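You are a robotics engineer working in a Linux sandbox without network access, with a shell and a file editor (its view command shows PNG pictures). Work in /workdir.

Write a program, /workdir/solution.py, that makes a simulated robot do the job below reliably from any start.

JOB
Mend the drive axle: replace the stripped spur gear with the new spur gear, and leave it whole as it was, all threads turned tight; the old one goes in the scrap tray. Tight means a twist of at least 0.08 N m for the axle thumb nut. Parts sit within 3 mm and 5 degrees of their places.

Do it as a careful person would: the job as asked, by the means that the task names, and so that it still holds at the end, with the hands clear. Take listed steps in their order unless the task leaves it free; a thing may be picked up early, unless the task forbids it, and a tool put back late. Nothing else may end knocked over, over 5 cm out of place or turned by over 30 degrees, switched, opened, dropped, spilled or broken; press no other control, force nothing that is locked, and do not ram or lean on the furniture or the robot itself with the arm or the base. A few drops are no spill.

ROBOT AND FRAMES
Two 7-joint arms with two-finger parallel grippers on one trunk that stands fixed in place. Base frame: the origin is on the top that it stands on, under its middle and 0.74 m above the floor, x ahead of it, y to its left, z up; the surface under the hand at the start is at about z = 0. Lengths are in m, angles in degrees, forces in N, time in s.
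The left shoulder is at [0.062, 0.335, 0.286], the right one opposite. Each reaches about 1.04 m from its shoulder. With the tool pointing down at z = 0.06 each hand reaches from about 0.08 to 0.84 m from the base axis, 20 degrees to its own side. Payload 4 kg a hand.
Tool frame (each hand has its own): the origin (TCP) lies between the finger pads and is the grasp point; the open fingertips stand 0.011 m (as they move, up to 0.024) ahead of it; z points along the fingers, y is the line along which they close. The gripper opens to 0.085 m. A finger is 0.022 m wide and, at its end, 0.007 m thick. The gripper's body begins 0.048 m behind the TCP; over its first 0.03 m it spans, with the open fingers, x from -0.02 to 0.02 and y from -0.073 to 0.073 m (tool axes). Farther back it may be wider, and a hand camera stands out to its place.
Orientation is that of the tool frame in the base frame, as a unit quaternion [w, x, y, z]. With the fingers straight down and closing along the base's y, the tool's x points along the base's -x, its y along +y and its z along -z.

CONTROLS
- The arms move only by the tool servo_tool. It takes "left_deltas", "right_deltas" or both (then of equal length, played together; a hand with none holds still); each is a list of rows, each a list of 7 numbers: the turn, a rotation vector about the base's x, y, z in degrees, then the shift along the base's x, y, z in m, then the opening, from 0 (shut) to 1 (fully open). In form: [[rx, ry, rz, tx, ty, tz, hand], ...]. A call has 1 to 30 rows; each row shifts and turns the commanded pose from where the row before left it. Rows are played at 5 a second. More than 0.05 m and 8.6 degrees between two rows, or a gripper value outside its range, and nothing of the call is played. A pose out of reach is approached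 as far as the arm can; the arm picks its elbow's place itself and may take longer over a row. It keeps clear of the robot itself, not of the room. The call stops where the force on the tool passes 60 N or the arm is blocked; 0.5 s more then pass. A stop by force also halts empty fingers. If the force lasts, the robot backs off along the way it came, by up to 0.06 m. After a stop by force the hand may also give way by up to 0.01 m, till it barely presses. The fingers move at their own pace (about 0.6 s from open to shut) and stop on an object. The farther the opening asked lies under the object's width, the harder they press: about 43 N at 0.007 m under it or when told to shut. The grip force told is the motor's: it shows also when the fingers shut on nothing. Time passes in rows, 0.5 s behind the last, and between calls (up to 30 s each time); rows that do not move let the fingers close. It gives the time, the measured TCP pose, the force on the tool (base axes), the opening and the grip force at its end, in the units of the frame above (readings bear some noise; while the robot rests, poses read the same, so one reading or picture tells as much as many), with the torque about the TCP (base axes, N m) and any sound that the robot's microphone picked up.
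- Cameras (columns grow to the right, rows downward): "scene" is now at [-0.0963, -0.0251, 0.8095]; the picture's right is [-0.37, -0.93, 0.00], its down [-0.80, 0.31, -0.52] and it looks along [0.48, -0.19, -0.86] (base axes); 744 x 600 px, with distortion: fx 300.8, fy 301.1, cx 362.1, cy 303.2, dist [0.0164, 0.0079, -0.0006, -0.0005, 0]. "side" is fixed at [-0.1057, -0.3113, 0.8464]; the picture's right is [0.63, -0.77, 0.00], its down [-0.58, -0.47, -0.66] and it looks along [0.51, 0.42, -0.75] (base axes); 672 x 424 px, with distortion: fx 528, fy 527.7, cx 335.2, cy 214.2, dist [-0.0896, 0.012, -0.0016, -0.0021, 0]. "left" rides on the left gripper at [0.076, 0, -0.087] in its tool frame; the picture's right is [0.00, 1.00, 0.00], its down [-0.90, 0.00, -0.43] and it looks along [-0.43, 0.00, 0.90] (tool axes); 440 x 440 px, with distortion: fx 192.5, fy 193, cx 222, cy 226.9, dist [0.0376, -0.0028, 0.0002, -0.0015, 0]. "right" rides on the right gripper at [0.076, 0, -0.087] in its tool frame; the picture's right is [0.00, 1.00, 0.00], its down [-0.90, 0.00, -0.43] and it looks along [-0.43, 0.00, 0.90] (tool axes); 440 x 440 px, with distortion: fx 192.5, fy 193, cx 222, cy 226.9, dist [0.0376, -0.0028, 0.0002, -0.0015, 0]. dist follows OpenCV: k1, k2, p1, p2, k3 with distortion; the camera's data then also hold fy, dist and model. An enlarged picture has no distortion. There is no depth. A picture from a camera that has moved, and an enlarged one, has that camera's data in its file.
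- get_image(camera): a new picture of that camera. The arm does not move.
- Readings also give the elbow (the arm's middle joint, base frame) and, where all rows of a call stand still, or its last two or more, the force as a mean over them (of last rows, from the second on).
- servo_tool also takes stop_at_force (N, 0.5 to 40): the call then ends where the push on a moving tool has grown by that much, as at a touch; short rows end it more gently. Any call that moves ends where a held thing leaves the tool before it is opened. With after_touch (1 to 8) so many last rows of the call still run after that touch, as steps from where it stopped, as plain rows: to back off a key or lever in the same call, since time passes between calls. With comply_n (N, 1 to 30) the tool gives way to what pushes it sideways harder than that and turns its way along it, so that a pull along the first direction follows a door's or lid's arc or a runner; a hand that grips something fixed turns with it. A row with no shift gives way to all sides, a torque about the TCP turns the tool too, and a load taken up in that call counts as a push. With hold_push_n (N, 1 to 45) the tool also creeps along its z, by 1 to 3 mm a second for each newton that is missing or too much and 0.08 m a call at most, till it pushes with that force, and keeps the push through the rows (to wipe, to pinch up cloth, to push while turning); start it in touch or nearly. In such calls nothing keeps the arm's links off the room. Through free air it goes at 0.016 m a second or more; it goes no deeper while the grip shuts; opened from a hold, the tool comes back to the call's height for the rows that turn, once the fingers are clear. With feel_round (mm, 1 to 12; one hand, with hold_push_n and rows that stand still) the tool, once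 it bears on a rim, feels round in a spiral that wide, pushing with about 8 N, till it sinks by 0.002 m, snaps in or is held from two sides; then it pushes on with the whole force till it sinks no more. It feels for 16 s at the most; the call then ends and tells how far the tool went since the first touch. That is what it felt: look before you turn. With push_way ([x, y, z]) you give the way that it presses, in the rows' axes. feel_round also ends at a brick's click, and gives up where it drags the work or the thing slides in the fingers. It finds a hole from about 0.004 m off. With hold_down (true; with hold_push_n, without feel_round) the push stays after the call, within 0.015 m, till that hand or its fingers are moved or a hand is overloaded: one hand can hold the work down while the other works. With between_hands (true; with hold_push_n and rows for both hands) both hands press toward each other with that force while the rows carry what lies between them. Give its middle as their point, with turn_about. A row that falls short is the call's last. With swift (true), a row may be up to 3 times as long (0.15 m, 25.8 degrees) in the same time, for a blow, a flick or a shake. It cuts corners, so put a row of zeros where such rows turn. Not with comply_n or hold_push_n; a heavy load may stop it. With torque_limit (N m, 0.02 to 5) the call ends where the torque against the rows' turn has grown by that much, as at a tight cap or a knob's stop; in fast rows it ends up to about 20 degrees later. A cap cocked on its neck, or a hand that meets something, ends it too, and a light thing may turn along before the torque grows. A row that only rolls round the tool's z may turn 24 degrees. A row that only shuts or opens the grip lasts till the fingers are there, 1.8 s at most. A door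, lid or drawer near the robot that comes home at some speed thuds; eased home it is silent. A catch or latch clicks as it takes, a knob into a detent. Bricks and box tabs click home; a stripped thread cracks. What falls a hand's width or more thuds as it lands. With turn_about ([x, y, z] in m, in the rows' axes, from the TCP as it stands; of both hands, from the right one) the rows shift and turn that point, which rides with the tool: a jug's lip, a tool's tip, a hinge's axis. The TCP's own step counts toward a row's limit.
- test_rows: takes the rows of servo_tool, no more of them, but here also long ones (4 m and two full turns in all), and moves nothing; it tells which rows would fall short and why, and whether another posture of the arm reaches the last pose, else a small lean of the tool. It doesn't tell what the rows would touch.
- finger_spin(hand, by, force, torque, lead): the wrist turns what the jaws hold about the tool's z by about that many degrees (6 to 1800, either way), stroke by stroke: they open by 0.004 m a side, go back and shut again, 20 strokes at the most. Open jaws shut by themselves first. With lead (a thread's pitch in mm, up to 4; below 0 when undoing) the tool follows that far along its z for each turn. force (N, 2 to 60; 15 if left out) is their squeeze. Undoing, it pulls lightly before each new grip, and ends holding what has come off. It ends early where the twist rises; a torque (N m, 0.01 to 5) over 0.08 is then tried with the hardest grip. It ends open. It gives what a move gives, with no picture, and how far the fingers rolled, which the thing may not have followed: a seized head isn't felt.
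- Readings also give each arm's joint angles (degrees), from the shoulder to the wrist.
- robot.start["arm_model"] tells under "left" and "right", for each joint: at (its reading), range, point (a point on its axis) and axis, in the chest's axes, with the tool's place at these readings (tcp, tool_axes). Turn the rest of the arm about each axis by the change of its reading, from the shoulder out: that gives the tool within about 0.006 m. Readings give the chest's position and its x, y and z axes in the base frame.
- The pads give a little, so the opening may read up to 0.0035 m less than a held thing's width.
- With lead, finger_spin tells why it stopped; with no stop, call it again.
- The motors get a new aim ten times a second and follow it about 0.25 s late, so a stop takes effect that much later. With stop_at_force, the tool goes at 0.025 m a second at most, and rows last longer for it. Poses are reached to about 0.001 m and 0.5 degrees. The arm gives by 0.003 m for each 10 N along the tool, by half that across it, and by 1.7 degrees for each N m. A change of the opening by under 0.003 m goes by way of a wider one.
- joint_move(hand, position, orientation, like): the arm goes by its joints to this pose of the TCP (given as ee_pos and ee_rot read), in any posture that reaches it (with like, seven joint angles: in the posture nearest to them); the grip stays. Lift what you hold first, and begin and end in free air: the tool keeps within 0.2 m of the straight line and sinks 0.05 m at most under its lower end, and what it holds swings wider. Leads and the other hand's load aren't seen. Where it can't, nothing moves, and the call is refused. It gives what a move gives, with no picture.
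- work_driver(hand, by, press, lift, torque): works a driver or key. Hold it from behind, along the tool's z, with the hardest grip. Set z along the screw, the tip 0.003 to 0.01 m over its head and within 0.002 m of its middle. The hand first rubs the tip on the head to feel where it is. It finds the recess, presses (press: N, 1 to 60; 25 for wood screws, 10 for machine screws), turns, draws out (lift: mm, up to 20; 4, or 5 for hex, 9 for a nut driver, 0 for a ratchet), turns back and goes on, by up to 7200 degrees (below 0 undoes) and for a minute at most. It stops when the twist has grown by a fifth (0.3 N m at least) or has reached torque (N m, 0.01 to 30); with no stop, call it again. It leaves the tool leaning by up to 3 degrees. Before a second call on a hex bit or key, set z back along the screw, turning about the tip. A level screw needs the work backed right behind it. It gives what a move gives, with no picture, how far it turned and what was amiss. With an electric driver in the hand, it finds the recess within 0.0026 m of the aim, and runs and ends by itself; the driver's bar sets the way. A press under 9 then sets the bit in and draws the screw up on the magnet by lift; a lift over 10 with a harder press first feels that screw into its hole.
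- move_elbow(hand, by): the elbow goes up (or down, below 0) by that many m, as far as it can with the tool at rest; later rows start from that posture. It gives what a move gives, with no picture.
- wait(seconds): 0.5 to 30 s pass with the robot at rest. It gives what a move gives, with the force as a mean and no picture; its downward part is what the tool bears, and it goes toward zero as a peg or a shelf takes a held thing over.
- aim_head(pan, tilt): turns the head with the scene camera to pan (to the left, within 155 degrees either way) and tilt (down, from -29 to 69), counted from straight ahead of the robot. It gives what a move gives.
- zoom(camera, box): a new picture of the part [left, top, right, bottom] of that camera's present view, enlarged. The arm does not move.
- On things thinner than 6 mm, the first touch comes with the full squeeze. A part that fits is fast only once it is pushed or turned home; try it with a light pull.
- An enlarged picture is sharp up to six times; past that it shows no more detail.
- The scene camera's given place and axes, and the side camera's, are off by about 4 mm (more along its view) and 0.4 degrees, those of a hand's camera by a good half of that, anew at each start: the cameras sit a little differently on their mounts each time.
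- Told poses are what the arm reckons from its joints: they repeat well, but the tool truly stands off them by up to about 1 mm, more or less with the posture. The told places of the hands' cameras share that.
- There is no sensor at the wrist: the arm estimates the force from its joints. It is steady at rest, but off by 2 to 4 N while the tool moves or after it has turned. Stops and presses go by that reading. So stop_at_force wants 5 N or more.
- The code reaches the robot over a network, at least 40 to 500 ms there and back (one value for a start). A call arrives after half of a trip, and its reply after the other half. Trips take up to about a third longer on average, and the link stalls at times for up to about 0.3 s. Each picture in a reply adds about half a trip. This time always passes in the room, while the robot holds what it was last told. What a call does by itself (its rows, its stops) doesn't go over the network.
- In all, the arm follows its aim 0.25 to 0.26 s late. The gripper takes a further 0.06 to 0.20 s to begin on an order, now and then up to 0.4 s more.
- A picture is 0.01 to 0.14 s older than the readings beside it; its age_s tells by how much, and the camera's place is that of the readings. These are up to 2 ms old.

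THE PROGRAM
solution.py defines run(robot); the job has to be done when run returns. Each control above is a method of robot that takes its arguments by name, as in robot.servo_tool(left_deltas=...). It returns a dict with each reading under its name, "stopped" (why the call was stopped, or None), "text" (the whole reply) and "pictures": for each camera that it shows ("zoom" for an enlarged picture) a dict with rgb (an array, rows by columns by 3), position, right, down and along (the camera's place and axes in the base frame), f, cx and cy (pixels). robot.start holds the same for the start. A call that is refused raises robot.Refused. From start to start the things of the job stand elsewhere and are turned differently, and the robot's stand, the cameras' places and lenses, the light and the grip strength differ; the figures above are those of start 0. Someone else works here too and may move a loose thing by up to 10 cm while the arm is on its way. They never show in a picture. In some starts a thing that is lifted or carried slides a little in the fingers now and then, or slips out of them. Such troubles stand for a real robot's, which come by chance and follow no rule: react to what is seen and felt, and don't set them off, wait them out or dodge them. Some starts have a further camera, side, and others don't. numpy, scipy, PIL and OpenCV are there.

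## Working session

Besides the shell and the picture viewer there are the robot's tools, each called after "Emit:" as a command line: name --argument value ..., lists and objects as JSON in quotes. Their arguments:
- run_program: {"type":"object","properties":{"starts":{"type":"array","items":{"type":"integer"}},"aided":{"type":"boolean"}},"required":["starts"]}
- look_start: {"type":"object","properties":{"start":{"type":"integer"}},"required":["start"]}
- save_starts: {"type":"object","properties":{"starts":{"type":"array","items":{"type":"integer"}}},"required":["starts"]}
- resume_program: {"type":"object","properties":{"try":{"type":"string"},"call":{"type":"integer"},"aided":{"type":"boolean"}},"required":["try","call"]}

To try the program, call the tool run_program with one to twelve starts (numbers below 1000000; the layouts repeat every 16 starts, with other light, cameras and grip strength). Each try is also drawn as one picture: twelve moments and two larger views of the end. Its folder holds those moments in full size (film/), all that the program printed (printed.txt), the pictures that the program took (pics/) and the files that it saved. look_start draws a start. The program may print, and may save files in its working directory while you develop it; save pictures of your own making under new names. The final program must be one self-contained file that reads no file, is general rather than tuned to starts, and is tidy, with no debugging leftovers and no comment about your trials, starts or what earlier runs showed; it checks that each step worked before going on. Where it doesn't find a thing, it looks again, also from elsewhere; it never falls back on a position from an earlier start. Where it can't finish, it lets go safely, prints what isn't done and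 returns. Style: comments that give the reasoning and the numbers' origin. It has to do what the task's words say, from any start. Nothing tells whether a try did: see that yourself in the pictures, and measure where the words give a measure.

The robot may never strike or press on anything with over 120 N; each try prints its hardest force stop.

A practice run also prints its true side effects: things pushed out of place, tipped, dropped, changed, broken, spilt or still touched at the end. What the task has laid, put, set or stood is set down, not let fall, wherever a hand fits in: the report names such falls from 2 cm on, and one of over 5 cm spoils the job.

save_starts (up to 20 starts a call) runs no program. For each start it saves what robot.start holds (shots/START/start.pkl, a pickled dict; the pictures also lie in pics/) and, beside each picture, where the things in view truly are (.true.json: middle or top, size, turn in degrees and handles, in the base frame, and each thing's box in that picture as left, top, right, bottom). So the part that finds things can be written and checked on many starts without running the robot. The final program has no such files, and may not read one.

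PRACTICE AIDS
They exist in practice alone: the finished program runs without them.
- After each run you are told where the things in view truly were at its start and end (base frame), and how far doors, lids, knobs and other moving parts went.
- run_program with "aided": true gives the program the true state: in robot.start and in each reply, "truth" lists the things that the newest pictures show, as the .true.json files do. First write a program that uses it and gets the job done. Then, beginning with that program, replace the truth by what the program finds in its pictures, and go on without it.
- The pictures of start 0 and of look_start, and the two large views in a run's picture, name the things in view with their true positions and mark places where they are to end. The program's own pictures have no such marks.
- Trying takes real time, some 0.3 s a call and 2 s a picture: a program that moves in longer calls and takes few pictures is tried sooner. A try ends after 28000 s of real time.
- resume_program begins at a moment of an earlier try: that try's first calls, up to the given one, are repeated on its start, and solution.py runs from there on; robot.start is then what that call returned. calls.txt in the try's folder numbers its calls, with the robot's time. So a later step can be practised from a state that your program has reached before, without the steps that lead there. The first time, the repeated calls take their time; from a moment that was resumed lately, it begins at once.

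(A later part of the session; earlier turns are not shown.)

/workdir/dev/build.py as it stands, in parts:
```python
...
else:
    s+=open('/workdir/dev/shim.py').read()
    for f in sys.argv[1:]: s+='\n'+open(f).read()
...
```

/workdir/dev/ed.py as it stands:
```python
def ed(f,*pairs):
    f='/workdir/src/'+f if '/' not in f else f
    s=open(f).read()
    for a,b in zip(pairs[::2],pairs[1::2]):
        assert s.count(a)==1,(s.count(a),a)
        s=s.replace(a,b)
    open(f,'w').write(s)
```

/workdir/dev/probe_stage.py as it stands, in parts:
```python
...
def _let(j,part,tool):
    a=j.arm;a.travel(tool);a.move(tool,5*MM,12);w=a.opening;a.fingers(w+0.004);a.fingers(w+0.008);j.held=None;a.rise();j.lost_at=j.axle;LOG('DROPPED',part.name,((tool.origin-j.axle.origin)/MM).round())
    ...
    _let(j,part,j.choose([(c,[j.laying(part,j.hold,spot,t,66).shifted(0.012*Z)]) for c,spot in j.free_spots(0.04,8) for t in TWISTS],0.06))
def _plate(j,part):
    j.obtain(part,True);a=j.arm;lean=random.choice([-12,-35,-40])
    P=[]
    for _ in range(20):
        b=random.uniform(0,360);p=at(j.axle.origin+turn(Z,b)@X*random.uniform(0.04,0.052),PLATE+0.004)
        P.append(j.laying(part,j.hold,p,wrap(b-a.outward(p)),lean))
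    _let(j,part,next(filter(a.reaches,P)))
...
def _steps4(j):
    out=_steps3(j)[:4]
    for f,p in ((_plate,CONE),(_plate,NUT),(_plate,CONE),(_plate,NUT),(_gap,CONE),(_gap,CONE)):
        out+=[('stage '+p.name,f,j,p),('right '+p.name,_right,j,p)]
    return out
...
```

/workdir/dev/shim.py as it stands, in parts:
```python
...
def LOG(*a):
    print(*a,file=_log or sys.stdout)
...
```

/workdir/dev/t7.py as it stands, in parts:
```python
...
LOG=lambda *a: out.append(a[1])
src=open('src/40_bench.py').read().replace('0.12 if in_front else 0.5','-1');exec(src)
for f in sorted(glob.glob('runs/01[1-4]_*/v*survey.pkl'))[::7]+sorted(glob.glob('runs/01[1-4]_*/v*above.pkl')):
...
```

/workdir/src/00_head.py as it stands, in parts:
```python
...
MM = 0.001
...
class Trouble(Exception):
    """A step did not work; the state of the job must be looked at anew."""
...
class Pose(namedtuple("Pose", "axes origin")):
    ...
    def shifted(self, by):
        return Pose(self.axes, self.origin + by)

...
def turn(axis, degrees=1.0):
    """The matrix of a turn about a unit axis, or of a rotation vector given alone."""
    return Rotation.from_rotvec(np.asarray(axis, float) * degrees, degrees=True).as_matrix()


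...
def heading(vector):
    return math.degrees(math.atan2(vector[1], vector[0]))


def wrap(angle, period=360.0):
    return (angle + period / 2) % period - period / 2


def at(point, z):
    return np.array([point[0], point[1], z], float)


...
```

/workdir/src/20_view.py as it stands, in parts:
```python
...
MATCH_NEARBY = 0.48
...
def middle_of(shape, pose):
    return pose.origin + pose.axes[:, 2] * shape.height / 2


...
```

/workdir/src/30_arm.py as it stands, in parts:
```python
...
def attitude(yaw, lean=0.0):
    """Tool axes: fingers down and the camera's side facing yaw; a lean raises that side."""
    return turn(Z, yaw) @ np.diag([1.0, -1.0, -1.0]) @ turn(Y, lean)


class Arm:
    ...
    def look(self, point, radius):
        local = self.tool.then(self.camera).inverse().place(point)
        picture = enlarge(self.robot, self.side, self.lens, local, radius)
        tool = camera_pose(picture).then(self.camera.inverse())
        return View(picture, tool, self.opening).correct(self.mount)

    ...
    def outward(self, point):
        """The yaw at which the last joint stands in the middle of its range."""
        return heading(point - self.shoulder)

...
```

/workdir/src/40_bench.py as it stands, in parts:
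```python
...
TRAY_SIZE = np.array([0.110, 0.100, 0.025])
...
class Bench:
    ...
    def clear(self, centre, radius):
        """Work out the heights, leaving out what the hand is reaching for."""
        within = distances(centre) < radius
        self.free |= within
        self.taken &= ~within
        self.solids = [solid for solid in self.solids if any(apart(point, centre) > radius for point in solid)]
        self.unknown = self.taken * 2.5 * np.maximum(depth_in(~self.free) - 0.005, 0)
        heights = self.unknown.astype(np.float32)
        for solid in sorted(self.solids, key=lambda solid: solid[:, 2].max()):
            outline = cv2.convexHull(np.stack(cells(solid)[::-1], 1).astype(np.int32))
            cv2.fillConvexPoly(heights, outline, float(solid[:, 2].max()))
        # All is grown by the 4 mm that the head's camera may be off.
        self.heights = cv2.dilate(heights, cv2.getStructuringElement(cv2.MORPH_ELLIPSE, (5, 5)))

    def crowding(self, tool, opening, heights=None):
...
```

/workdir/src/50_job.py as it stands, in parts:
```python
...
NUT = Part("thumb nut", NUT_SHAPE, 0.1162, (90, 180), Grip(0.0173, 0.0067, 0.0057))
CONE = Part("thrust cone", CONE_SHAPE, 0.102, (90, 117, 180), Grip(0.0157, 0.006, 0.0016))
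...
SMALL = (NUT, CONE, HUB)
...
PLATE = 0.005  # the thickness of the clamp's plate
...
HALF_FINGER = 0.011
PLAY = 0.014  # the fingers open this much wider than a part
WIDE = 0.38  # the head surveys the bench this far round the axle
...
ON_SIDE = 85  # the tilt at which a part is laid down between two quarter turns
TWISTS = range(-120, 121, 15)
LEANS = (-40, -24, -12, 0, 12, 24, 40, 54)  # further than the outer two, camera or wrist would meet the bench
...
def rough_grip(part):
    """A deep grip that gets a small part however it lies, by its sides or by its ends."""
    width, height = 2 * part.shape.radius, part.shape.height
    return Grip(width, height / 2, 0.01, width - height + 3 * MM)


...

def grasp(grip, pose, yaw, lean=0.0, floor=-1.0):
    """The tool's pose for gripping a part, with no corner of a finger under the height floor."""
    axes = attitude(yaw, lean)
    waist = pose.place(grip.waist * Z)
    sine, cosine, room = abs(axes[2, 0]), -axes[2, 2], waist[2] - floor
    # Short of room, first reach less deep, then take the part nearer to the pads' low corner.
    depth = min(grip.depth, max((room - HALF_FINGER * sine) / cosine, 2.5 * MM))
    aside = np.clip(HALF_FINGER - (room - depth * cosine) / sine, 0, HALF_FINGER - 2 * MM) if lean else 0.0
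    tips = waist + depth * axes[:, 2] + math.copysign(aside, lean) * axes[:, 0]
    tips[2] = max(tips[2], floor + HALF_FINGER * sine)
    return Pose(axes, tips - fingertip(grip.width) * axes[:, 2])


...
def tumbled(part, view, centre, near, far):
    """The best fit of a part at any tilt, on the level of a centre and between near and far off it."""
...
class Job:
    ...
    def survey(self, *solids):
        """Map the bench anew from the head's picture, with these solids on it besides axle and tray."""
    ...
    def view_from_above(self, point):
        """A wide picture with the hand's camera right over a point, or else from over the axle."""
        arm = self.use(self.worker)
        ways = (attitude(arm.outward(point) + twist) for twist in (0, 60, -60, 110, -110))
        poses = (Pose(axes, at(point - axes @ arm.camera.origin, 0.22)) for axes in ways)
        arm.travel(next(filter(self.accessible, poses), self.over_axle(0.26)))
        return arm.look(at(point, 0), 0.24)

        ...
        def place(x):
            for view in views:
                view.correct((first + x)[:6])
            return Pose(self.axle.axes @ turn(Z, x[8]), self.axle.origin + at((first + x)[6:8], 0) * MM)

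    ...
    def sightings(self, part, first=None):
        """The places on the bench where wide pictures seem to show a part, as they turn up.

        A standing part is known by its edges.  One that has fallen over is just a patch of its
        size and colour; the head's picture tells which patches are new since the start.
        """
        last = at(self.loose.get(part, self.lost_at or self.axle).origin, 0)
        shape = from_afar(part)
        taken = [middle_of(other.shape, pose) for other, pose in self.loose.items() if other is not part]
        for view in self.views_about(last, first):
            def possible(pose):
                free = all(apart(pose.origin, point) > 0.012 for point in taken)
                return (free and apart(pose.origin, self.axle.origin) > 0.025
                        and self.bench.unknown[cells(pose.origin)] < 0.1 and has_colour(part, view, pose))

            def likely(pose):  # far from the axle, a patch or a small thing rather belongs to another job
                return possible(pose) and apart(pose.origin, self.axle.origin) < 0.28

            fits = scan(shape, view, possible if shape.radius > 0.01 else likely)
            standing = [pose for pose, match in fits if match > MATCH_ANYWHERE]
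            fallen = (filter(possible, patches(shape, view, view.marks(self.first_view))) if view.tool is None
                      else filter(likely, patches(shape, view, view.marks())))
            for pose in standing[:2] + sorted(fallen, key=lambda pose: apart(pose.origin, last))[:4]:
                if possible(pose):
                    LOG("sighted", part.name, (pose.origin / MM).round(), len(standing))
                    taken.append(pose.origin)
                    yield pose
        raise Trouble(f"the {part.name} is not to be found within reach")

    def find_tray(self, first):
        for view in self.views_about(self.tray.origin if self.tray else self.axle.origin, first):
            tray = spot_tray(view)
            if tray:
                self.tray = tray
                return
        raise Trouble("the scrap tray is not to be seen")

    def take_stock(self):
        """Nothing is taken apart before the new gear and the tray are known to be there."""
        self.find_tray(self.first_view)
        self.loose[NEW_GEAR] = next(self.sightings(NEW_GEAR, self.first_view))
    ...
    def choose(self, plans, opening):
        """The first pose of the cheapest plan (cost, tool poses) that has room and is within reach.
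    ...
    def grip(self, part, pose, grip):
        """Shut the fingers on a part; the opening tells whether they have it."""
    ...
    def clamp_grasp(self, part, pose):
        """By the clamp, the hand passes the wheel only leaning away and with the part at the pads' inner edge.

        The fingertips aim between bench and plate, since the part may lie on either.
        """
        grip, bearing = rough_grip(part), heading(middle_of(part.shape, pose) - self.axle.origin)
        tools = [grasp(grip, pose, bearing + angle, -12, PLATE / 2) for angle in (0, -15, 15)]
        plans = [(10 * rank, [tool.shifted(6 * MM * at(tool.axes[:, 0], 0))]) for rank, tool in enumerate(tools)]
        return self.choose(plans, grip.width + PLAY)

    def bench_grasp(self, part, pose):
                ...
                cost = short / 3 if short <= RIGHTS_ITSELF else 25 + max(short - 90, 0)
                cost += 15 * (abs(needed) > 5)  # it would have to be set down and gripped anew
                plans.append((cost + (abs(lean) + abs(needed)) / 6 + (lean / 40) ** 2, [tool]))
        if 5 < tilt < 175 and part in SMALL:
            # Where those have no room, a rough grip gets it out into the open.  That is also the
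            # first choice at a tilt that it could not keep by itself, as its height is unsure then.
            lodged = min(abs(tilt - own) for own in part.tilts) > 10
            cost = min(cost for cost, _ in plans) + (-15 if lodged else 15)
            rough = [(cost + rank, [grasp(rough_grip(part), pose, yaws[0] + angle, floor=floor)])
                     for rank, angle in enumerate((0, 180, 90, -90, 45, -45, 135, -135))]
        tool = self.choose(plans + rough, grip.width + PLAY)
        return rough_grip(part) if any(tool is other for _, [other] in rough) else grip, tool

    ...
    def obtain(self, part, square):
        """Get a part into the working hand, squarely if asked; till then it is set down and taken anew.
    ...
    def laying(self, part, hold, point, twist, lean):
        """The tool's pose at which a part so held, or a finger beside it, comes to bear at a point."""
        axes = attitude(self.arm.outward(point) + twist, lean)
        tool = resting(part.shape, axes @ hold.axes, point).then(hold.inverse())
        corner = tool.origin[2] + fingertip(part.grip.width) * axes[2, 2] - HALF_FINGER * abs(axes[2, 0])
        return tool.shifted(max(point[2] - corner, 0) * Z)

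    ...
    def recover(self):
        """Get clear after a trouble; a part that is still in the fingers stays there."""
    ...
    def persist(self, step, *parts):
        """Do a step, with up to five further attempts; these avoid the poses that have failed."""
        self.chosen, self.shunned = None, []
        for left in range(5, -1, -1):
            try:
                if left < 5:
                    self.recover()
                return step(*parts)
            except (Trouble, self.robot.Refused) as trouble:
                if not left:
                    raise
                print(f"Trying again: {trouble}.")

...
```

```bash
cd /workdir; show(){ awk -v n=$2 '/===== stage/{p++} p>=n' runs/$1/log.txt | grep -E "^(choose|PRINT|pick |DROPPED|=====|sighted)|TRUE (thrust|scrap tray|drive axle|axle thumb)|force" | sed 's/\[(.*//;s/ j \[.*//' | cut -c1-120 | head -$3; }; echo --24; show 035_start24 1 22; echo --28; show 035_start28 1 24; echo --3; show 035_start3 1 200 | grep -v "^pick [ta]" 
```

```text
--24
===== stage thrust cone
      TRUE thrust cone [0.259, -0.188, 0.007] -98.0 0
choose left [ 258. -188.   29.] 0.0 
      TRUE thrust cone [0.35, -0.153, 0.007] -127.0 0
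pick thrust cone 
pick odd 0.22 104
sighted thrust cone [ 344. -153.    0.] 0
choose left [ 344. -153.   29.] 0.0 
pick thrust cone 
choose left [ 349. -152.   29.] 0.0 
pick thrust cone 
  #134 move t 405.9 [315.  -92.8  51.9] F [-0.1, 1.0, 2.2] o 0.0155 g 42.0
DROPPED thrust cone [ 39. -23.  39.]
===== right thrust cone
      TRUE thrust cone [0.325, -0.091, 0.008] -100.0 90
sighted thrust cone [49. 59.  0.] 0
choose right [54. 64. 30.] 29.3 
pick thrust cone 
pick odd 0.25 83
sighted thrust cone [176.  67.   0.] 0
choose left [175.  70.  31.] 19.1 
pick thrust cone 
--28
===== stage thrust cone
      TRUE thrust cone [0.293, -0.002, 0.007] -81.0 0
choose left [293.  -2.  29.] 0.0 
pick thrust cone 
choose left [293.  -2.  29.] 0.0 
pick thrust cone 
  #124 move t 387.1 [ 217.2 -122.9   50.4] F [-0.7, 1.2, 0.3] o 0.0156 g 37.9
DROPPED thrust cone [-59.  -2.  37.]
===== right thrust cone
      TRUE thrust cone [0.233, -0.115, 0.008] 91.0 90
      TRUE scrap tray [0.184, -0.185, 0.013] -165.0 0
sighted thrust cone [ 229. -113.    0.] 0
choose left [ 220. -111.   29.] 0 
pick thrust cone 
choose left [ 223. -115.   29.] 0 
pick thrust cone 
  #152 move t 423.1 [ 222.  -115.2   48.3] F [-0.1, 0.7, 1.1] o 0.0296 g 0.6
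PRINT Trying again: something is in the fingers' way.
      TRUE scrap tray [0.184, -0.187, 0.013] -165.0 0
choose left [ 223. -115.   29.] 0 
pick thrust cone 
pick odd 0.74 90
choose left [ 220. -114.   29.] 0 
pick thrust cone 
--3
===== stage thrust cone
      TRUE thrust cone [0.31, -0.189, 0.007] -97.0 0
choose left [ 310. -188.   29.] 0.0 
choose left [ 310. -189.   29.] 0.0 
DROPPED thrust cone [ -4. -46.  39.]
===== right thrust cone
      TRUE thrust cone [0.323, -0.108, 0.012] -122.0 0
sighted thrust cone [ 323. -109.    0.] 0
choose left [ 323. -118.   29.] 0 
choose left [ 323. -117.   29.] 0 
      TRUE thrust cone [0.323, -0.107, 0.025] -123.0 0
choose left [ 218. -122.   26.] 23.6 
  #157 move t 407.5 [ 217.9 -122.4   25.7] F [-0.9, -0.6, 1.9] o 0.0156 g 41.9
      TRUE thrust cone [0.215, -0.113, 0.007] -98.0 0
choose left [ 214. -112.   29.] 0.0 
choose left [ 215. -112.   29.] 0.0 
      TRUE thrust cone [0.215, -0.112, 0.022] -98.0 0
choose left [251.  23.  29.] 23.6 
  #185 move t 441.4 [250.2  23.6  28.3] F [-0.5, 0.1, 0.2] o 0.0156 g 38.8
===== stage thumb nut
      TRUE thrust cone [0.25, 0.023, 0.007] -116.0 0
choose left [209. -47.  25.] 0.0 
choose left [210. -48.  25.] 0.0 
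DROPPED thumb nut [-58.   8.  35.]
===== right thumb nut
      TRUE axle thumb nut [0.285, -0.064, 0.008] -68.0 24
sighted thumb nut [283. -64.   0.] 1
choose left [274. -62.  29.] 0 
pick odd 0.84 36
choose left [273. -63.  29.] 0 
pick odd 0.62 20
PRINT Trying again: the thumb nut is not to be found within reach.
choose left [280. -63.  29.] 0 
pick odd 0.81 34
choose left [276. -63.  29.] 0 
pick odd 0.61 20
      TRUE axle thumb nut [0.285, -0.064, 0.025] -69.0 25
      TRUE axle thumb nut [0.285, -0.064, 0.024] -69.0 25
choose left [ 275. -191.   34.] 4.0 
  #279 move t 571.2 [ 273.6 -189.8   27.1] F [0.0, 1.4, 1.0] o 0.0177 g 41.6
      TRUE axle thumb nut [0.279, -0.194, 0.006] 83.0 0
choose left [ 275. -191.   25.] 0.0 
choose left [ 279. -194.   25.] 0.0 
      TRUE axle thumb nut [0.278, -0.194, 0.02] 83.0 0
choose left [211. -49.  26.] 23.6 
PRINT Trying again: the arm did not get there (stopped in row 6 (left hand): the held thing left the tool; the commanded
      TRUE axle thumb nut [0.26, -0.157, 0.006] 82.0 0
sighted thumb nut [ 259. -156.   -0.] 1
choose left [ 259. -156.   25.] 0.0 
choose left [ 260. -157.   25.] 0.0 
      TRUE axle thumb nut [0.261, -0.156, 0.021] 82.0 0
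choose left [210. -49.  25.] 23.6 
  #341 move t 644.9 [210.7 -49.7  25.5] F [-0.1, 0.2, 1.0] o 0.0171 g 35.0
===== stage thrust cone
      TRUE axle thumb nut [0.211, -0.049, 0.006] 51.0 0
choose left [250.  24.  29.] 0.0 
choose left [250.  23.  29.] 0.0 
  #365 move t 680.0 [341.2 -18.5  42.7] F [-1.5, 1.0, -1.0] o 0.0156 g 39.6
DROPPED thrust cone [14. 52. 37.]
===== right thrust cone
      TRUE thrust cone [0.337, -0.034, 0.012] 43.0 0
sighted thrust cone [339. -34.   0.] 1
choose left [343. -26.  29.] 0 
choose left [340. -25.  29.] 0 
      TRUE thrust cone [0.338, -0.035, 0.024] 44.0 0
choose left [ 362. -195.   26.] 3.6 
  #406 move t 742.7 [ 362.2 -195.1   25.8] F [0.7, -0.4, 0.6] o 0.0153 g 41.0
      TRUE thrust cone [0.357, -0.186, 0.007] -90.0 0
choose left [ 356. -186.   29.] 0.0 
choose left [ 357. -186.   29.] 0.0 
      TRUE thrust cone [0.357, -0.186, 0.022] -90.0 0
choose left [ 231. -143.   29.] 23.6 
  #435 move t 777.5 [ 231.1 -143.6   28.7] F [0.6, 0.8, 2.1] o 0.0153 g 39.7
===== stage thumb nut
      TRUE thrust cone [0.231, -0.143, 0.007] -100.0 0
choose left [211. -48.  25.] 0.0 
choose left [211. -49.  25.] 0.0 
DROPPED thumb nut [55. -2. 35.]
===== right thumb nut
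      TRUE axle thumb nut [0.368, -0.072, 0.008] 116.0 27
      TRUE drive axle leaflet [0.57, 0.04, 0.133] -84.0 0
sighted thumb nut [371. -72.  -0.] 1
choose left [380. -72.  29.] 0 
pick odd 0.84 36
choose left [381. -73.  29.] 0 
pick odd 0.73 44
      TRUE axle thumb nut [0.368, -0.073, 0.023] 116.0 27
choose left [ 307. -185.   31.] 3.6 
  #502 move t 872.6 [ 306.2 -185.4   32. ] F [0.1, 0.3, -2.3] o 0.0177 g 41.6
      TRUE axle thumb nut [0.313, -0.19, 0.006] 87.0 0
choose left [ 309. -188.   25.] 0.0 
choose left [ 313. -190.   25.] 0.0 
      TRUE axle thumb nut [0.313, -0.19, 0.021] 87.0 0
choose left [211. -49.  26.] 23.6 
  #531 move t 907.5 [211.3 -49.3  25.3] F [0.0, 0.8, 1.6] o 0.0171 g 39.6
===== stage thrust cone
      TRUE axle thumb nut [0.211, -0.049, 0.006] 83.0 0
choose right [ 233. -135.   30.] 0 
DROPPED thrust cone [  53. -322.   31.]
===== right thrust cone
      TRUE thrust cone [0.384, -0.406, 0.006] 97.0 38
sighted thrust cone [462. 226.   0.] 0
choose left [461. 226.  31.] 23.4 
      TRUE drive axle leaflet [0.571, 0.04, 0.133] -84.0 0
pick odd 0.47 100
sighted thrust cone [ 378. -405.    0.] 0
choose right [ 380. -397.   30.] 29.3 
pick odd 0.94 38
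pick odd 0.91 38
choose right [ 386. -385.   27.] 8.0 
      TRUE thrust cone [0.383, -0.406, 0.021] 98.0 38
choose right [240.  18.  32.] 23.7 
  #618 move t 1081.5 [241.3  18.5  31. ] F [-0.1, -1.8, 0.6] o 0.0156 g 40.0
      TRUE thrust cone [0.24, 0.015, 0.007] -111.0 0
choose left [241.  17.  29.] 0.0 
choose left [240.  15.  29.] 0.0 
      TRUE thrust cone [0.24, 0.015, 0.022] -111.0 0
choose left [ 217. -146.   29.] 24.0 
  #650 move t 1127.2 [ 216.5 -146.2   28.4] F [0.9, -0.9, 1.5] o 0.0156 g 35.0
===== stage thrust cone
      TRUE thrust cone [0.217, -0.147, 0.007] -108.0 0
choose right [ 218. -139.   30.] 0 
DROPPED thrust cone [ 224. -344.   32.]
===== right thrust cone
      TRUE thrust cone [0.561, -0.406, 0.008] -157.0 56
sighted thrust cone [ 153. -386.    0.] 0
choose left [ 165. -381.   28.] 34.8 
pick odd 0.32 82
sighted thrust cone [ 555. -405.    0.] 0
choose right [ 552. -398.   30.] 29.3 
pick odd 0.9 56
choose right [ 560. -409.   25.] 3.1 
pick odd 0.78 56
      TRUE thrust cone [0.561, -0.406, 0.023] -158.0 54
choose right [240.  30.  26.] 3.7 
PRINT Trying again: the arm did not get there (stopped in row 15 (right hand): the held thing left the tool; the command
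      TRUE thrust cone [0.341, 0.029, 0.008] 119.0 90
sighted thrust cone [341.  26.   0.] 0
choose left [340.  27.  31.] 23.4 
choose left [342.  29.  28.] 55.0 
pick odd 0.34 80
  #777 move t 1365.1 [343.1  28.9  48.1] F [0.1, 1.1, 1.5] o 0.0297 g 0.5
PRINT Trying again: something is in the fingers' way.
choose left [341.  29.  31.] 23.4 
pick odd 0.58 95
choose left [342.  29.  28.] 55.0 
  #799 move t 1397.7 [341.8  29.3  48.3] F [-0.6, 0.0, 1.4] o 0.03 g 0.5
PRINT Trying again: something is in the fingers' way.
choose left [341.  29.  31.] 23.4 
pick odd 0.57 98
choose left [342.  29.  28.] 55.0 
pick odd 0.36 74
  #821 move t 1431.8 [343.2  28.2  48.1] F [0.1, 0.1, 1.1] o 0.03 g 0.5
PRINT Trying again: something is in the fingers' way.
choose left [341.  29.  31.] 23.4 
choose left [341.  28.  25.] 48.0 
```

```bash
cd /workdir; awk '/TRUE thrust cone \[0.341, 0.029/{p++} p>=1' runs/035_start3/log.txt | grep -E "^(choose|PRINT|pick |sighted|tray|hold)|TRUE (thrust|scrap tray)|force" | sed 's/ j \[.*//' | cut -c1-170 | head -60; echo; awk '/DROPPED/{p++} p>=1' runs/035_start28/log.txt | grep -E "^(choose|PRINT|tray)|force" | sed 's/ j \[.*//' | cut -c1-170 | head -22; ls runs/035_start24 | grep above.png | head -6;  ls runs/035_start28 | grep study.png
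```

```text
      TRUE thrust cone [0.341, 0.029, 0.008] 119.0 90
tray 0.93 [350.  96.   0.]
sighted thrust cone [341.  26.   0.] 0
tray 0.93 [350.  96.   0.]
choose left [340.  27.  31.] 23.4 [(-30, 24, 3.6)] 1
pick thrust cone [(0.73, 90, -151), (0.39, 90, 29), (0.4, 90, -177), (0.33, 90, -56), (0.26, 118, -63), (0.32, 116, -46), (0.3, 118, 118), (0.23, 115, 106), (0.25, 180, 5
choose left [342.  29.  28.] 55.0 [(76, 0, 21.7)] 1
pick thrust cone [(0.54, 90, -151)]
pick odd 0.34 80
  #777 move t 1365.1 [343.1  28.9  48.1] F [0.1, 1.1, 1.5] o 0.0297 g 0.5
PRINT Trying again: something is in the fingers' way.
tray 0.93 [350.  96.   0.]
choose left [341.  29.  31.] 23.4 [(-30, 24, 2.6)] 1
pick thrust cone [(0.67, 90, -151), (0.32, 90, 32), (0.43, 90, -175), (0.37, 90, 3), (0.28, 117, -63), (0.28, 109, 123), (0.3, 114, -44), (0.28, 117, 107), (0.24, 180, -8
pick odd 0.58 95
choose left [342.  29.  28.] 55.0 [(-104, 0, 22.0)] 1
pick thrust cone [(0.8, 90, -151)]
  #799 move t 1397.7 [341.8  29.3  48.3] F [-0.6, 0.0, 1.4] o 0.03 g 0.5
PRINT Trying again: something is in the fingers' way.
tray 0.93 [350.  96.   0.]
choose left [341.  29.  31.] 23.4 [(-45, 24, 7.9)] 1
pick thrust cone [(0.66, 90, -151), (0.27, 90, 30), (0.34, 90, -177), (0.34, 90, -53), (0.26, 121, -61), (0.33, 116, -47), (0.21, 115, 123), (0.28, 117, 107), (0.23, 180,
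pick odd 0.57 98
choose left [342.  29.  28.] 55.0 [(76, 0, 22.0)] 1
pick thrust cone [(0.5, 90, -151)]
pick odd 0.36 74
  #821 move t 1431.8 [343.2  28.2  48.1] F [0.1, 0.1, 1.1] o 0.03 g 0.5
PRINT Trying again: something is in the fingers' way.
tray 0.93 [350.  96.   0.]
choose left [341.  29.  31.] 23.4 [(-30, 24, 2.6)] 1
pick thrust cone [(0.7, 90, -151), (0.27, 90, 29), (0.39, 90, -178), (0.34, 90, 1), (0.28, 115, -60), (0.26, 114, 119), (0.33, 117, -49), (0.24, 121, 103), (0.25, 180, -5
choose left [341.  28.  25.] 48.0 [(-14, 0, 25.6)] 1
      TRUE scrap tray [0.347, 0.095, 0.012] -87.0 0
pick thrust cone [(0.8, 90, -151)]
  #843 move t 1463.3 [340.1  26.6  35.5] F [-1.0, 0.5, 2.8] o 0.0327 g 0.1
PRINT Trying again: something is in the fingers' way.
      TRUE thrust cone [0.405, -0.016, 0.008] -33.0 90
      TRUE scrap tray [0.336, 0.092, 0.013] -90.0 0
tray 0.95 [338.  94.   0.]
choose left [341.  29.  31.] 23.4 [(-30, 24, 2.6)] 1
pick thrust cone [(0.22, 116, -90), (0.21, 114, -103), (0.21, 117, -77), (0.16, 116, 30), (0.17, 90, 13), (0.2, 90, 0), (0.18, 90, 167), (0.2, 90, 152), (0.13, 180, 151),
pick odd 0.23 60
tray 0.95 [338.  94.   0.]
sighted thrust cone [402. -15.   0.] 0
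tray 0.95 [338.  94.   0.]
choose left [402. -15.  29.] 0.0 [(-45, 0, 0.0)] 1
pick thrust cone [(0.64, 90, -123), (0.39, 90, -33), (0.35, 90, -14), (0.32, 90, 168), (0.31, 120, -30), (0.41, 115, -124), (0.39, 113, -130), (0.29, 120, -20), (0.27, 0,
pick odd 0.49 101
choose left [405. -16.  25.] 47.0 [(102, 0, 0.9)] 1
pick thrust cone [(0.56, 90, -123)]
pick odd 0.39 157
      TRUE thrust cone [0.405, -0.015, 0.024] -33.0 90
hold thrust cone 0.66 [ 5.22  0.47 19.44] was [ 7.27  0.53 17.69] axis [-57.29  -0.16] False
      TRUE thrust cone [0.405, -0.015, 0.023] -33.0 90
tray 0.95 [338.  94.   0.]
choose left [ 359. -187.   28.] 3.6 [(30, -5, 0.0), (31, 40, 0.0)] 14
PRINT Stopped: the arm did not get there (stopped in row 2 (left hand): the held thing left the tool; the commanded pose is now the measured one). Not done: right thrust 
PRINT Trying again: the thrust cone slipped out.

tray 0.94 [ 184. -186.    0.]
tray 0.94 [ 184. -186.    0.]
choose left [ 220. -111.   29.] 0 [(-119, -12, 23.9)] 1
choose left [ 223. -115.   29.] 0 [(-116, -12, 20.9)] 1
  #152 move t 423.1 [ 222.  -115.2   48.3] F [-0.1, 0.7, 1.1] o 0.0296 g 0.6
PRINT Trying again: something is in the fingers' way.
tray 0.53 [ 182. -188.    0.]
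choose left [ 223. -115.   29.] 0 [(-116, -12, 23.9)] 1
choose left [ 220. -114.   29.] 0 [(-116, -12, 24.1)] 1
  #172 move t 447.4 [ 224.5 -117.7   39.5] F [0.2, 0.5, 2.3] o 0.032 g 0.7
PRINT Trying again: something is in the fingers' way.
tray 0.58 [ 184. -176.    0.]
choose left [ 220. -114.   29.] 0 [(-116, -12, 18.3)] 1
choose left [223. -99.  29.] 20 [(-120, -12, 25.2)] 3
  #194 move t 470.2 [ 223.1 -101.3   49.8] F [0.7, 2.7, 3.3] o 0.0299 g 0.1
PRINT Trying again: something is in the fingers' way.
tray 0.73 [ 182. -178.    0.]
choose left [ 224. -100.   29.] 20 [(-120, -12, 23.9)] 3
choose left [223. -99.  29.] 20 [(-120, -12, 23.9)] 3
  #214 move t 491.3 [ 222.6 -101.4   50.2] F [-0.5, -0.5, 3.1] o 0.0299 g 0.1
PRINT Trying again: something is in the fingers' way.
tray 0.77 [ 182. -180.    0.]
v1090_view_from_above.png
v1093_view_from_above.png
v1096_view_from_above.png
v1099_view_from_above.png
v1102_view_from_above.png
v151_view_from_above.png
v108_study.png
v113_study.png
v142_study.png
v147_study.png
v162_study.png
v167_study.png
v182_study.png
v184_study.png
v189_study.png
v204_study.png
v209_study.png
v224_study.png
v229_study.png
v243_study.png
v248_study.png
```

```bash
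cd /workdir; cat > /tmp/e.py <<'EOF'
import sys; sys.path.insert(0,'/workdir/dev')
from ed import ed
ed('40_bench.py',
'''        # All is grown by the 4 mm that the head's camera may be off.
        self.heights = cv2.dilate(heights, cv2.getStructuringElement(cv2.MORPH_ELLIPSE, (5, 5)))
''','''        # The head's camera is off by about 4 mm, so all heights fade out sideways over twice that.
        self.heights = np.mean([cv2.dilate(heights, cv2.getStructuringElement(cv2.MORPH_ELLIPSE, (size, size)))
                                for size in (1, 3, 5, 7, 9)], axis=0)
''')
ed('50_job.py',
'''def grasp(grip, pose, yaw, lean=0.0, floor=-1.0):
    """The tool's pose for gripping a part, with no corner of a finger under the height floor."""
    axes = attitude(yaw, lean)
    waist = pose.place(grip.waist * Z)
''','''def grasp(grip, pose, yaw, lean=0.0, floor=-1.0, offset=0.0):
    """The tool's pose for gripping a part, offset toward yaw, with no corner of a finger under the floor."""
    axes = attitude(yaw, lean)
    waist = pose.place(grip.waist * Z) + turn(Z, yaw) @ X * offset
''',
'''        tools = [grasp(grip, pose, bearing + angle, -12, PLATE / 2) for angle in (0, -15, 15)]
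        plans = [(10 * rank, [tool.shifted(6 * MM * at(tool.axes[:, 0], 0))]) for rank, tool in enumerate(tools)]
''','''        plans = [(abs(angle), [grasp(grip, pose, bearing + angle, -12, PLATE / 2, BY_EDGE)])
                 for angle in range(-30, 31, 15)]
''',
'''            rough = [(cost + rank, [grasp(rough_grip(part), pose, yaws[0] + angle, floor=floor)])
                     for rank, angle in enumerate((0, 180, 90, -90, 45, -45, 135, -135))]
''','''            rough = [(cost + abs(wrap(angle, 180)) / 15 + abs(offset) / MM,
                      [grasp(rough_grip(part), pose, yaws[0] + angle, 0, floor, offset)])
                     for angle in range(0, 360, 15) for offset in (0, -BY_EDGE, BY_EDGE)]
''',
'''PLAY = 0.014 ''','''BY_EDGE = 0.006  # this far off the pads' middle a small part is still held well
PLAY = 0.014 ''',
'''                    yield pose
        raise Trouble(f"the {part.name} is not to be found within reach")
''','''                    yield pose
            if view.tool is None and part in SMALL:
                yield from self.behind_axle(part, view.eye)
        raise Trouble(f"the {part.name} is not to be found within reach")

    def behind_axle(self, part, eye):
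        """Look closely at what the axle hides from an eye; in a wide picture a part there merges with the clamp."""
        spot = self.axle.origin + turn(Z, heading(self.axle.origin - eye)) @ X * 0.05
        self.view_from_above(spot)
        pose, match = tumbled(part, self.arm.look(spot, 0.05), spot, 0, 0.04)
        LOG("behind", part.name, round(match, 2), pose and middle_of(part.shape, pose) / MM)
        if match > MATCH_NEARBY:
            yield pose
''',
'''        """Do a step, with up to five further attempts; these avoid the poses that have failed."""
        self.chosen, self.shunned = None, []
        for left in range(5, -1, -1):
            try:
                if left < 5:
                    self.recover()
                return step(*parts)
            except (Trouble, self.robot.Refused) as trouble:
                if not left:
''','''        """Do a step, in several attempts if need be; these avoid the poses that have failed."""
        self.chosen, self.shunned = None, []
        for attempt in range(1, ATTEMPTS + 1):
            try:
                if attempt > 1:
                    self.recover()
                return step(*parts)
            except (Trouble, self.robot.Refused) as trouble:
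                if attempt == ATTEMPTS:
''',
'''TWISTS = range(''','''ATTEMPTS = 8  # at each step: one slip can cost three, if the part falls where it is hard to get at
TWISTS = range(''')
ed('/workdir/dev/probe_stage.py','''def _plate(j,part):''','''def _wall(j,part):
    j.obtain(part,True);a=j.arm;j.survey();P=[]
    for _ in range(40):
        k=random.randrange(4);n=turn(Z,90*k)@X;t=turn(Z,90*k)@Y
        p=j.tray.place(n*(TRAY_SIZE[k%2]/2+0.016)+t*random.uniform(-.045,.045));b=heading(j.tray.axes@n)
        tool=j.laying(part,j.hold,at(p,0.016),wrap(b-a.outward(p)),-40)
        P.append((random.random()*10,[tool]))
    _let(j,part,j.choose(P,0.024))
def _behind(j,part):
    j.obtain(part,True);a=j.arm;P=[]
    for _ in range(20):
        b=heading(j.axle.origin+0.1*X)+random.uniform(-20,20);p=at(j.axle.origin+turn(Z,b)@X*random.uniform(0.043,0.05),PLATE+0.004)
        P.append(j.laying(part,j.hold,p,wrap(b-a.outward(p)),-14))
    _let(j,part,next(filter(a.reaches,P)))
def _plate(j,part):''','((_plate,CONE),(_plate,NUT),(_plate,CONE),(_plate,NUT),(_gap,CONE),(_gap,CONE))','((_behind,CONE),(_wall,CONE),(_wall,NUT),(_behind,NUT),(_wall,CONE))')
EOF
python /tmp/e.py && python dev/build.py dev/probe_stage.py
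```

```text
1819 lines
```

Emit:
run_program --starts '[24,28,3,6]' --aided true

```text
start 24: the program ran to its end; ended at 1009 s after 589 calls; force stops 0; side effects: none; picture: runs/036_start24/film.png
truly, at the start (base frame, m): new spur gear middle [0.384, -0.107, 0.005], turned 16.0 degrees; foam wheel middle [0.277, -0.07, 0.089], turned -90.0 degrees; thrust cone middle [0.277, -0.07, 0.109], turned -90.0 degrees; axle thumb nut middle [0.277, -0.07, 0.122], turned -90.0 degrees; stripped spur gear middle [0.277, -0.07, 0.055], turned -90.0 degrees; scrap top [0.297, 0.095, 0.004], turned -87.0 degrees; drive axle leaflet middle [0.532, -0.098, 0.133], turned -91.0 degrees; scrap tray middle [0.297, 0.095, 0.013], turned -87.0 degrees; upper wishbone middle [0.28, 0.296, 0.004], turned -94.0 degrees; cross brace middle [0.362, 0.32, 0.004], turned -85.0 degrees; bumper plate middle [0.414, 0.355, 0.004], turned -93.0 degrees; lower wishbone middle [0.193, 0.326, 0.023], turned -87.0 degrees; kingpin spring middle [0.352, 0.395, 0.006], turned -90.0 degrees
truly, at the end (base frame, m): new spur gear middle [0.384, -0.107, 0.005], turned 16.0 degrees; foam wheel middle [0.277, -0.07, 0.089], turned -85.0 degrees; thrust cone middle [0.168, -0.036, 0.007], turned -104.0 degrees; axle thumb nut middle [0.195, 0.036, 0.006], turned -49.0 degrees; stripped spur gear middle [0.277, -0.07, 0.055], turned -88.0 degrees; scrap top [0.296, 0.096, 0.004], turned -87.0 degrees; scrap tray middle [0.296, 0.096, 0.013], turned -87.0 degrees; drive axle leaflet middle [0.544, -0.105, 0.133], turned -93.0 degrees
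Trying again: the arm did not get there (stopped in row 1 (left hand): the held thing left the tool; the commanded pose is now the measured one).
The axle is mended and the stripped gear lies in the scrap tray.

start 28: the program ran to its end; ended at 1078 s after 623 calls; force stops 0; side effects: none; picture: runs/036_start28/film.png
truly, at the start (base frame, m): new spur gear middle [0.304, -0.244, 0.005], turned 160.0 degrees; foam wheel middle [0.277, -0.12, 0.089], turned -90.0 degrees; thrust cone middle [0.277, -0.12, 0.109], turned -90.0 degrees; axle thumb nut middle [0.277, -0.12, 0.122], turned -90.0 degrees; stripped spur gear middle [0.277, -0.12, 0.055], turned -90.0 degrees; scrap top [0.183, -0.185, 0.004], turned -164.0 degrees; drive axle leaflet middle [0.538, -0.105, 0.133], turned -93.0 degrees; blue pit towel middle [0.291, -0.687, 0.021], its own corners [[0.255, -0.649, 0.001], [0.205, -0.758, 0.002], [0.441, -0.692, 0.001], [0.302, -0.578, 0.001]], 26% lying open
truly, at the end (base frame, m): new spur gear middle [0.304, -0.244, 0.005], turned 160.0 degrees; foam wheel middle [0.277, -0.12, 0.089], turned -83.0 degrees; thrust cone middle [0.309, -0.008, 0.007], turned 38.0 degrees; axle thumb nut middle [0.167, -0.072, 0.006], turned 14.0 degrees; stripped spur gear middle [0.277, -0.12, 0.055], turned -88.0 degrees; scrap top [0.174, -0.183, 0.004], turned -165.0 degrees; drive axle leaflet middle [0.538, -0.105, 0.133], turned -93.0 degrees; scrap tray middle [0.174, -0.183, 0.013], turned -165.0 degrees; upper wishbone middle [0.28, 0.246, 0.004], turned -94.0 degrees; cross brace middle [0.362, 0.27, 0.004], turned -85.0 degrees; lower wishbone middle [0.193, 0.276, 0.023], turned -87.0 degrees; bumper plate middle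 [0.414, 0.305, 0.004], turned -93.0 degrees; right steering block middle [0.278, 0.336, 0.009], turned -95.0 degrees; kingpin spring middle [0.352, 0.345, 0.006], turned -90.0 degrees
Trying again: something is in the fingers' way.
The axle is mended and the stripped gear lies in the scrap tray.

start 3: the program ran to its end; ended at 1224 s after 782 calls; force stops 0; side effects: none; picture: runs/036_start3/film.png
truly, at the start (base frame, m): new spur gear middle [0.35, -0.268, 0.005], turned 35.0 degrees; foam wheel middle [0.327, -0.07, 0.089], turned -90.0 degrees; thrust cone middle [0.327, -0.07, 0.109], turned -90.0 degrees; axle thumb nut middle [0.327, -0.07, 0.122], turned -90.0 degrees; stripped spur gear middle [0.327, -0.07, 0.055], turned -90.0 degrees; scrap top [0.347, 0.095, 0.004], turned -87.0 degrees; drive axle leaflet middle [0.561, 0.039, 0.133], turned -85.0 degrees; scrap tray middle [0.347, 0.095, 0.013], turned -87.0 degrees; upper wishbone middle [0.33, 0.296, 0.004], turned -94.0 degrees; cross brace middle [0.412, 0.32, 0.004], turned -85.0 degrees
truly, at the end (base frame, m): new spur gear middle [0.35, -0.268, 0.005], turned 35.0 degrees; foam wheel middle [0.327, -0.07, 0.089], turned -88.0 degrees; thrust cone middle [0.215, -0.093, 0.007], turned 39.0 degrees; axle thumb nut middle [0.249, 0.025, 0.006], turned 47.0 degrees; stripped spur gear middle [0.327, -0.07, 0.055], turned -90.0 degrees; scrap top [0.347, 0.095, 0.004], turned -87.0 degrees; scrap tray middle [0.347, 0.095, 0.013], turned -87.0 degrees; drive axle leaflet middle [0.561, 0.039, 0.133], turned -85.0 degrees
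Trying again: the thrust cone is not to be found within reach.
Trying again: something is in the hand's way.
The axle is mended and the stripped gear lies in the scrap tray.

start 6: the program ran to its end; ended at 741 s after 457 calls; force stops 0; side effects: none; picture: runs/036_start6/film.png
truly, at the start (base frame, m): new spur gear middle [0.228, -0.254, 0.005], turned 69.0 degrees; foam wheel middle [0.175, 0.005, 0.089], turned -45.0 degrees; thrust cone middle [0.175, 0.005, 0.109], turned -45.0 degrees; axle thumb nut middle [0.175, 0.005, 0.122], turned -45.0 degrees; stripped spur gear middle [0.175, 0.005, 0.055], turned -45.0 degrees; scrap top [0.072, 0.136, 0.004], turned -42.0 degrees; drive axle leaflet middle [0.364, 0.165, 0.133], turned -47.0 degrees; blue pit towel middle [0.585, -0.386, 0.021], its own corners [[0.533, -0.385, 0.001], [0.574, -0.498, 0.002], [0.695, -0.284, 0.001], [0.517, -0.302, 0.001]], 26% lying open; folded club t-shirt middle [0.362, -0.547, 0.031], turned -44.0 degrees; folded club t-shirt middle [0.361, -0.542, 0.01], turned -46.0 degrees
truly, at the end (base frame, m): new spur gear middle [0.228, -0.254, 0.005], turned 69.0 degrees; foam wheel middle [0.175, 0.004, 0.089], turned -43.0 degrees; thrust cone middle [0.144, 0.122, 0.007], turned -43.0 degrees; axle thumb nut middle [0.144, -0.107, 0.006], turned -169.0 degrees; stripped spur gear middle [0.175, 0.005, 0.055], turned -45.0 degrees; scrap top [0.068, 0.136, 0.004], turned -43.0 degrees; scrap tray middle [0.068, 0.136, 0.013], turned -43.0 degrees; drive axle leaflet middle [0.364, 0.165, 0.133], turned -47.0 degrees; upper wishbone middle [-0.082, 0.266, 0.004], turned -49.0 degrees; cross brace middle [-0.041, 0.341, 0.004], turned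 -40.0 degrees; bumper plate middle [-0.029, 0.402, 0.004], turned -48.0 degrees; lower wishbone middle [-0.164, 0.226, 0.023], turned -42.0 degrees
Trying again: something is in the fingers' way.
Trying again: something is in the fingers' way.
Trying again: something is in the fingers' way.
Trying again: something is in the fingers' way.
Trying again: something is in the fingers' way.
Trying again: something is in the fingers' way.
Trying again: something is in the fingers' way.
Trying again: something is in the fingers' way.
Stopped: something is in the fingers' way. Not done: right thrust cone; stage thumb nut; right thumb nut; stage thumb nut; right thumb nut; stage thrust cone; right thrust cone.
```

```bash
cd /workdir; f(){ grep -E "^(choose|PRINT|DROPPED|=====|behind|sighted)|TRUE (thrust|scrap tray|drive axle|axle thumb)|force" | sed 's/ j \[.*//' | cut -c1-110; }; echo -- 6;  awk '/===== stage/{p++} p>=2' runs/036_start6/log.txt | f | head -26; echo -- 24; cat runs/036_start24/log.txt | f | grep -B9 "TRUE drive axle" | tail -32;  echo -- 28; cat runs/036_start28/log.txt | f | grep -B7 "TRUE scrap tray" | tail -26; grep -h "^behind" runs/036_*/log.txt; ls runs/036_start6 | grep study.png | tail -3
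```

```text
-- 6
===== stage thrust cone
      TRUE thrust cone [0.095, -0.143, 0.007] -50.0 0
choose left [  95. -144.   29.] 0.0 [(30, 0, 0.0)] 1
choose left [  95. -143.   29.] 0.0 [(30, 0, 0.0)] 1
      TRUE thrust cone [0.095, -0.143, 0.023] -51.0 1
choose left [159. 109.  43.] 8.5 [(24, -40, 0.0)] 1
DROPPED thrust cone [-15. 103.  43.]
===== right thrust cone
      TRUE thrust cone [0.144, 0.122, 0.007] -43.0 0
sighted thrust cone [146. 120.   0.] 0
choose left [152. 115.  30.] 29.3 [(29, -40, 6.1)] 9
choose left [144. 122.  31.] 23.4 [(45, -24, 10.9)] 22
  #319 move t 591.2 [144.5 122.   44.1] F [1.4, 1.2, 0.2] o 0.0304 g 0.0
PRINT Trying again: something is in the fingers' way.
      TRUE scrap tray [0.071, 0.135, 0.013] -42.0 0
choose left [145. 126.  31.] 19.1 [(-46, -12, 16.0)] 23
choose left [145. 126.  31.] 19.1 [(-46, -12, 16.0)] 23
  #338 move t 611.7 [145.7 125.7  46.5] F [1.2, -0.6, 2.0] o 0.0304 g 0.2
PRINT Trying again: something is in the fingers' way.
choose left [145. 126.  31.] 19.1 [(-46, -12, 16.0)] 29
choose left [145. 126.  31.] 19.1 [(-46, -12, 10.8)] 20
  #356 move t 628.9 [145.6 125.7  46.6] F [-1.6, 0.5, 3.3] o 0.0293 g 0.5
PRINT Trying again: something is in the fingers' way.
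      TRUE scrap tray [0.071, 0.136, 0.013] -42.0 0
choose left [145. 126.  31.] 19.1 [(-46, -12, 10.8)] 20
choose left [145. 126.  31.] 19.1 [(-46, -12, 10.8)] 19
-- 24
===== find the axle
      TRUE thrust cone [0.277, -0.07, 0.109] -90.0 0
      TRUE axle thumb nut [0.277, -0.07, 0.122] -90.0 0
      TRUE scrap tray [0.297, 0.095, 0.013] -87.0 0
      TRUE drive axle leaflet [0.532, -0.098, 0.133] -91.0 0
--
choose left [168. -26.  29.] 0.0 [(15, 0, 0.5)] 1
choose left [169. -26.  29.] 0.0 [(0, 0, 0.0)] 1
      TRUE thrust cone [0.169, -0.026, 0.023] -90.0 0
choose left [373. 134.  43.] 2.6 [(38, -40, 0.0)] 1
  #524 move t 915.6 [373.2 134.   66.6] F [1.9, 0.2, -1.0] o 0.0155 g 39.4
DROPPED thrust cone [ 96. 204.  43.]
===== right thrust cone
      TRUE thrust cone [0.363, 0.134, 0.007] -4.0 0
      TRUE scrap tray [0.296, 0.096, 0.013] -87.0 0
      TRUE drive axle leaflet [0.54, -0.104, 0.133] -93.0 0
sighted thrust cone [456. -31.   0.] 0
choose left [449. -30.  30.] 29.3 [(30, 40, 19.4)] 1
choose left [447. -29.  28.] 63.4 [(41, 24, 15.8)] 1
      TRUE drive axle leaflet [0.543, -0.105, 0.133] -93.0 0
sighted thrust cone [364. 132.   0.] 0
choose left [364. 132.  29.] 0.0 [(45, 0, 0.0)] 1
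      TRUE drive axle leaflet [0.544, -0.105, 0.133] -93.0 0
-- 28
===== find the axle
      TRUE thrust cone [0.277, -0.12, 0.109] -90.0 0
      TRUE axle thumb nut [0.277, -0.12, 0.122] -90.0 0
      TRUE scrap tray [0.183, -0.185, 0.013] -164.0 0
--
  #520 move t 925.3 [ 277.8 -198.9   73.4] F [0.8, -0.4, -0.6] o 0.0156 g 38.4
DROPPED thrust cone [  0. -78.  43.]
===== right thrust cone
      TRUE thrust cone [0.261, -0.205, 0.007] 114.0 0
sighted thrust cone [ 260. -203.    0.] 0
choose left [ 264. -202.   31.] 19.1 [(90, 12, 3.9)] 1
choose left [ 260. -205.   29.] 0.0 [(0, 0, 10.7)] 1
      TRUE scrap tray [0.183, -0.186, 0.013] -165.0 0
  #553 move t 972.4 [ 259.1 -206.1   48.1] F [1.1, 1.8, 2.7] o 0.0296 g 0.0
PRINT Trying again: something is in the fingers' way.
      TRUE scrap tray [0.179, -0.186, 0.013] -166.0 0
choose left [ 253. -204.   30.] 29.3 [(61, 40, 0.0)] 1
choose left [ 252. -204.   30.] 29.3 [(61, 40, 0.0)] 1
      TRUE thrust cone [0.262, -0.206, 0.022] 113.0 1
      TRUE scrap tray [0.173, -0.183, 0.013] -165.0 0
choose left [ 180. -173.   30.] 42.3 [(-30, 40, 0.0), (0, 0, 0.0)] 15
  #585 move t 1020.9 [ 180.4 -173.4   34.1] F [0.5, 0.5, -0.7] o 0.0156 g 37.1
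      TRUE thrust cone [0.178, -0.182, 0.011] 15.0 0
      TRUE scrap tray [0.174, -0.183, 0.013] -165.0 0
behind thrust cone 0.91 [323.04 -90.37   3.5 ]
behind thumb nut 0.69 [329.64 -74.73   9.36]
behind thrust cone 0.96 [ 321.22 -123.26    7.44]
behind thrust cone 0.51 [ 355.55 -109.78    3.68]
behind thrust cone 0.61 [374.88 -86.47   8.78]
behind thumb nut 0.83 [370.4  -78.88   5.14]
behind thumb nut 0.84 [372.01 -78.69   0.13]
behind thrust cone 0.89 [229.37   8.99   8.16]
v431_study.png
v443_study.png
v448_study.png
```

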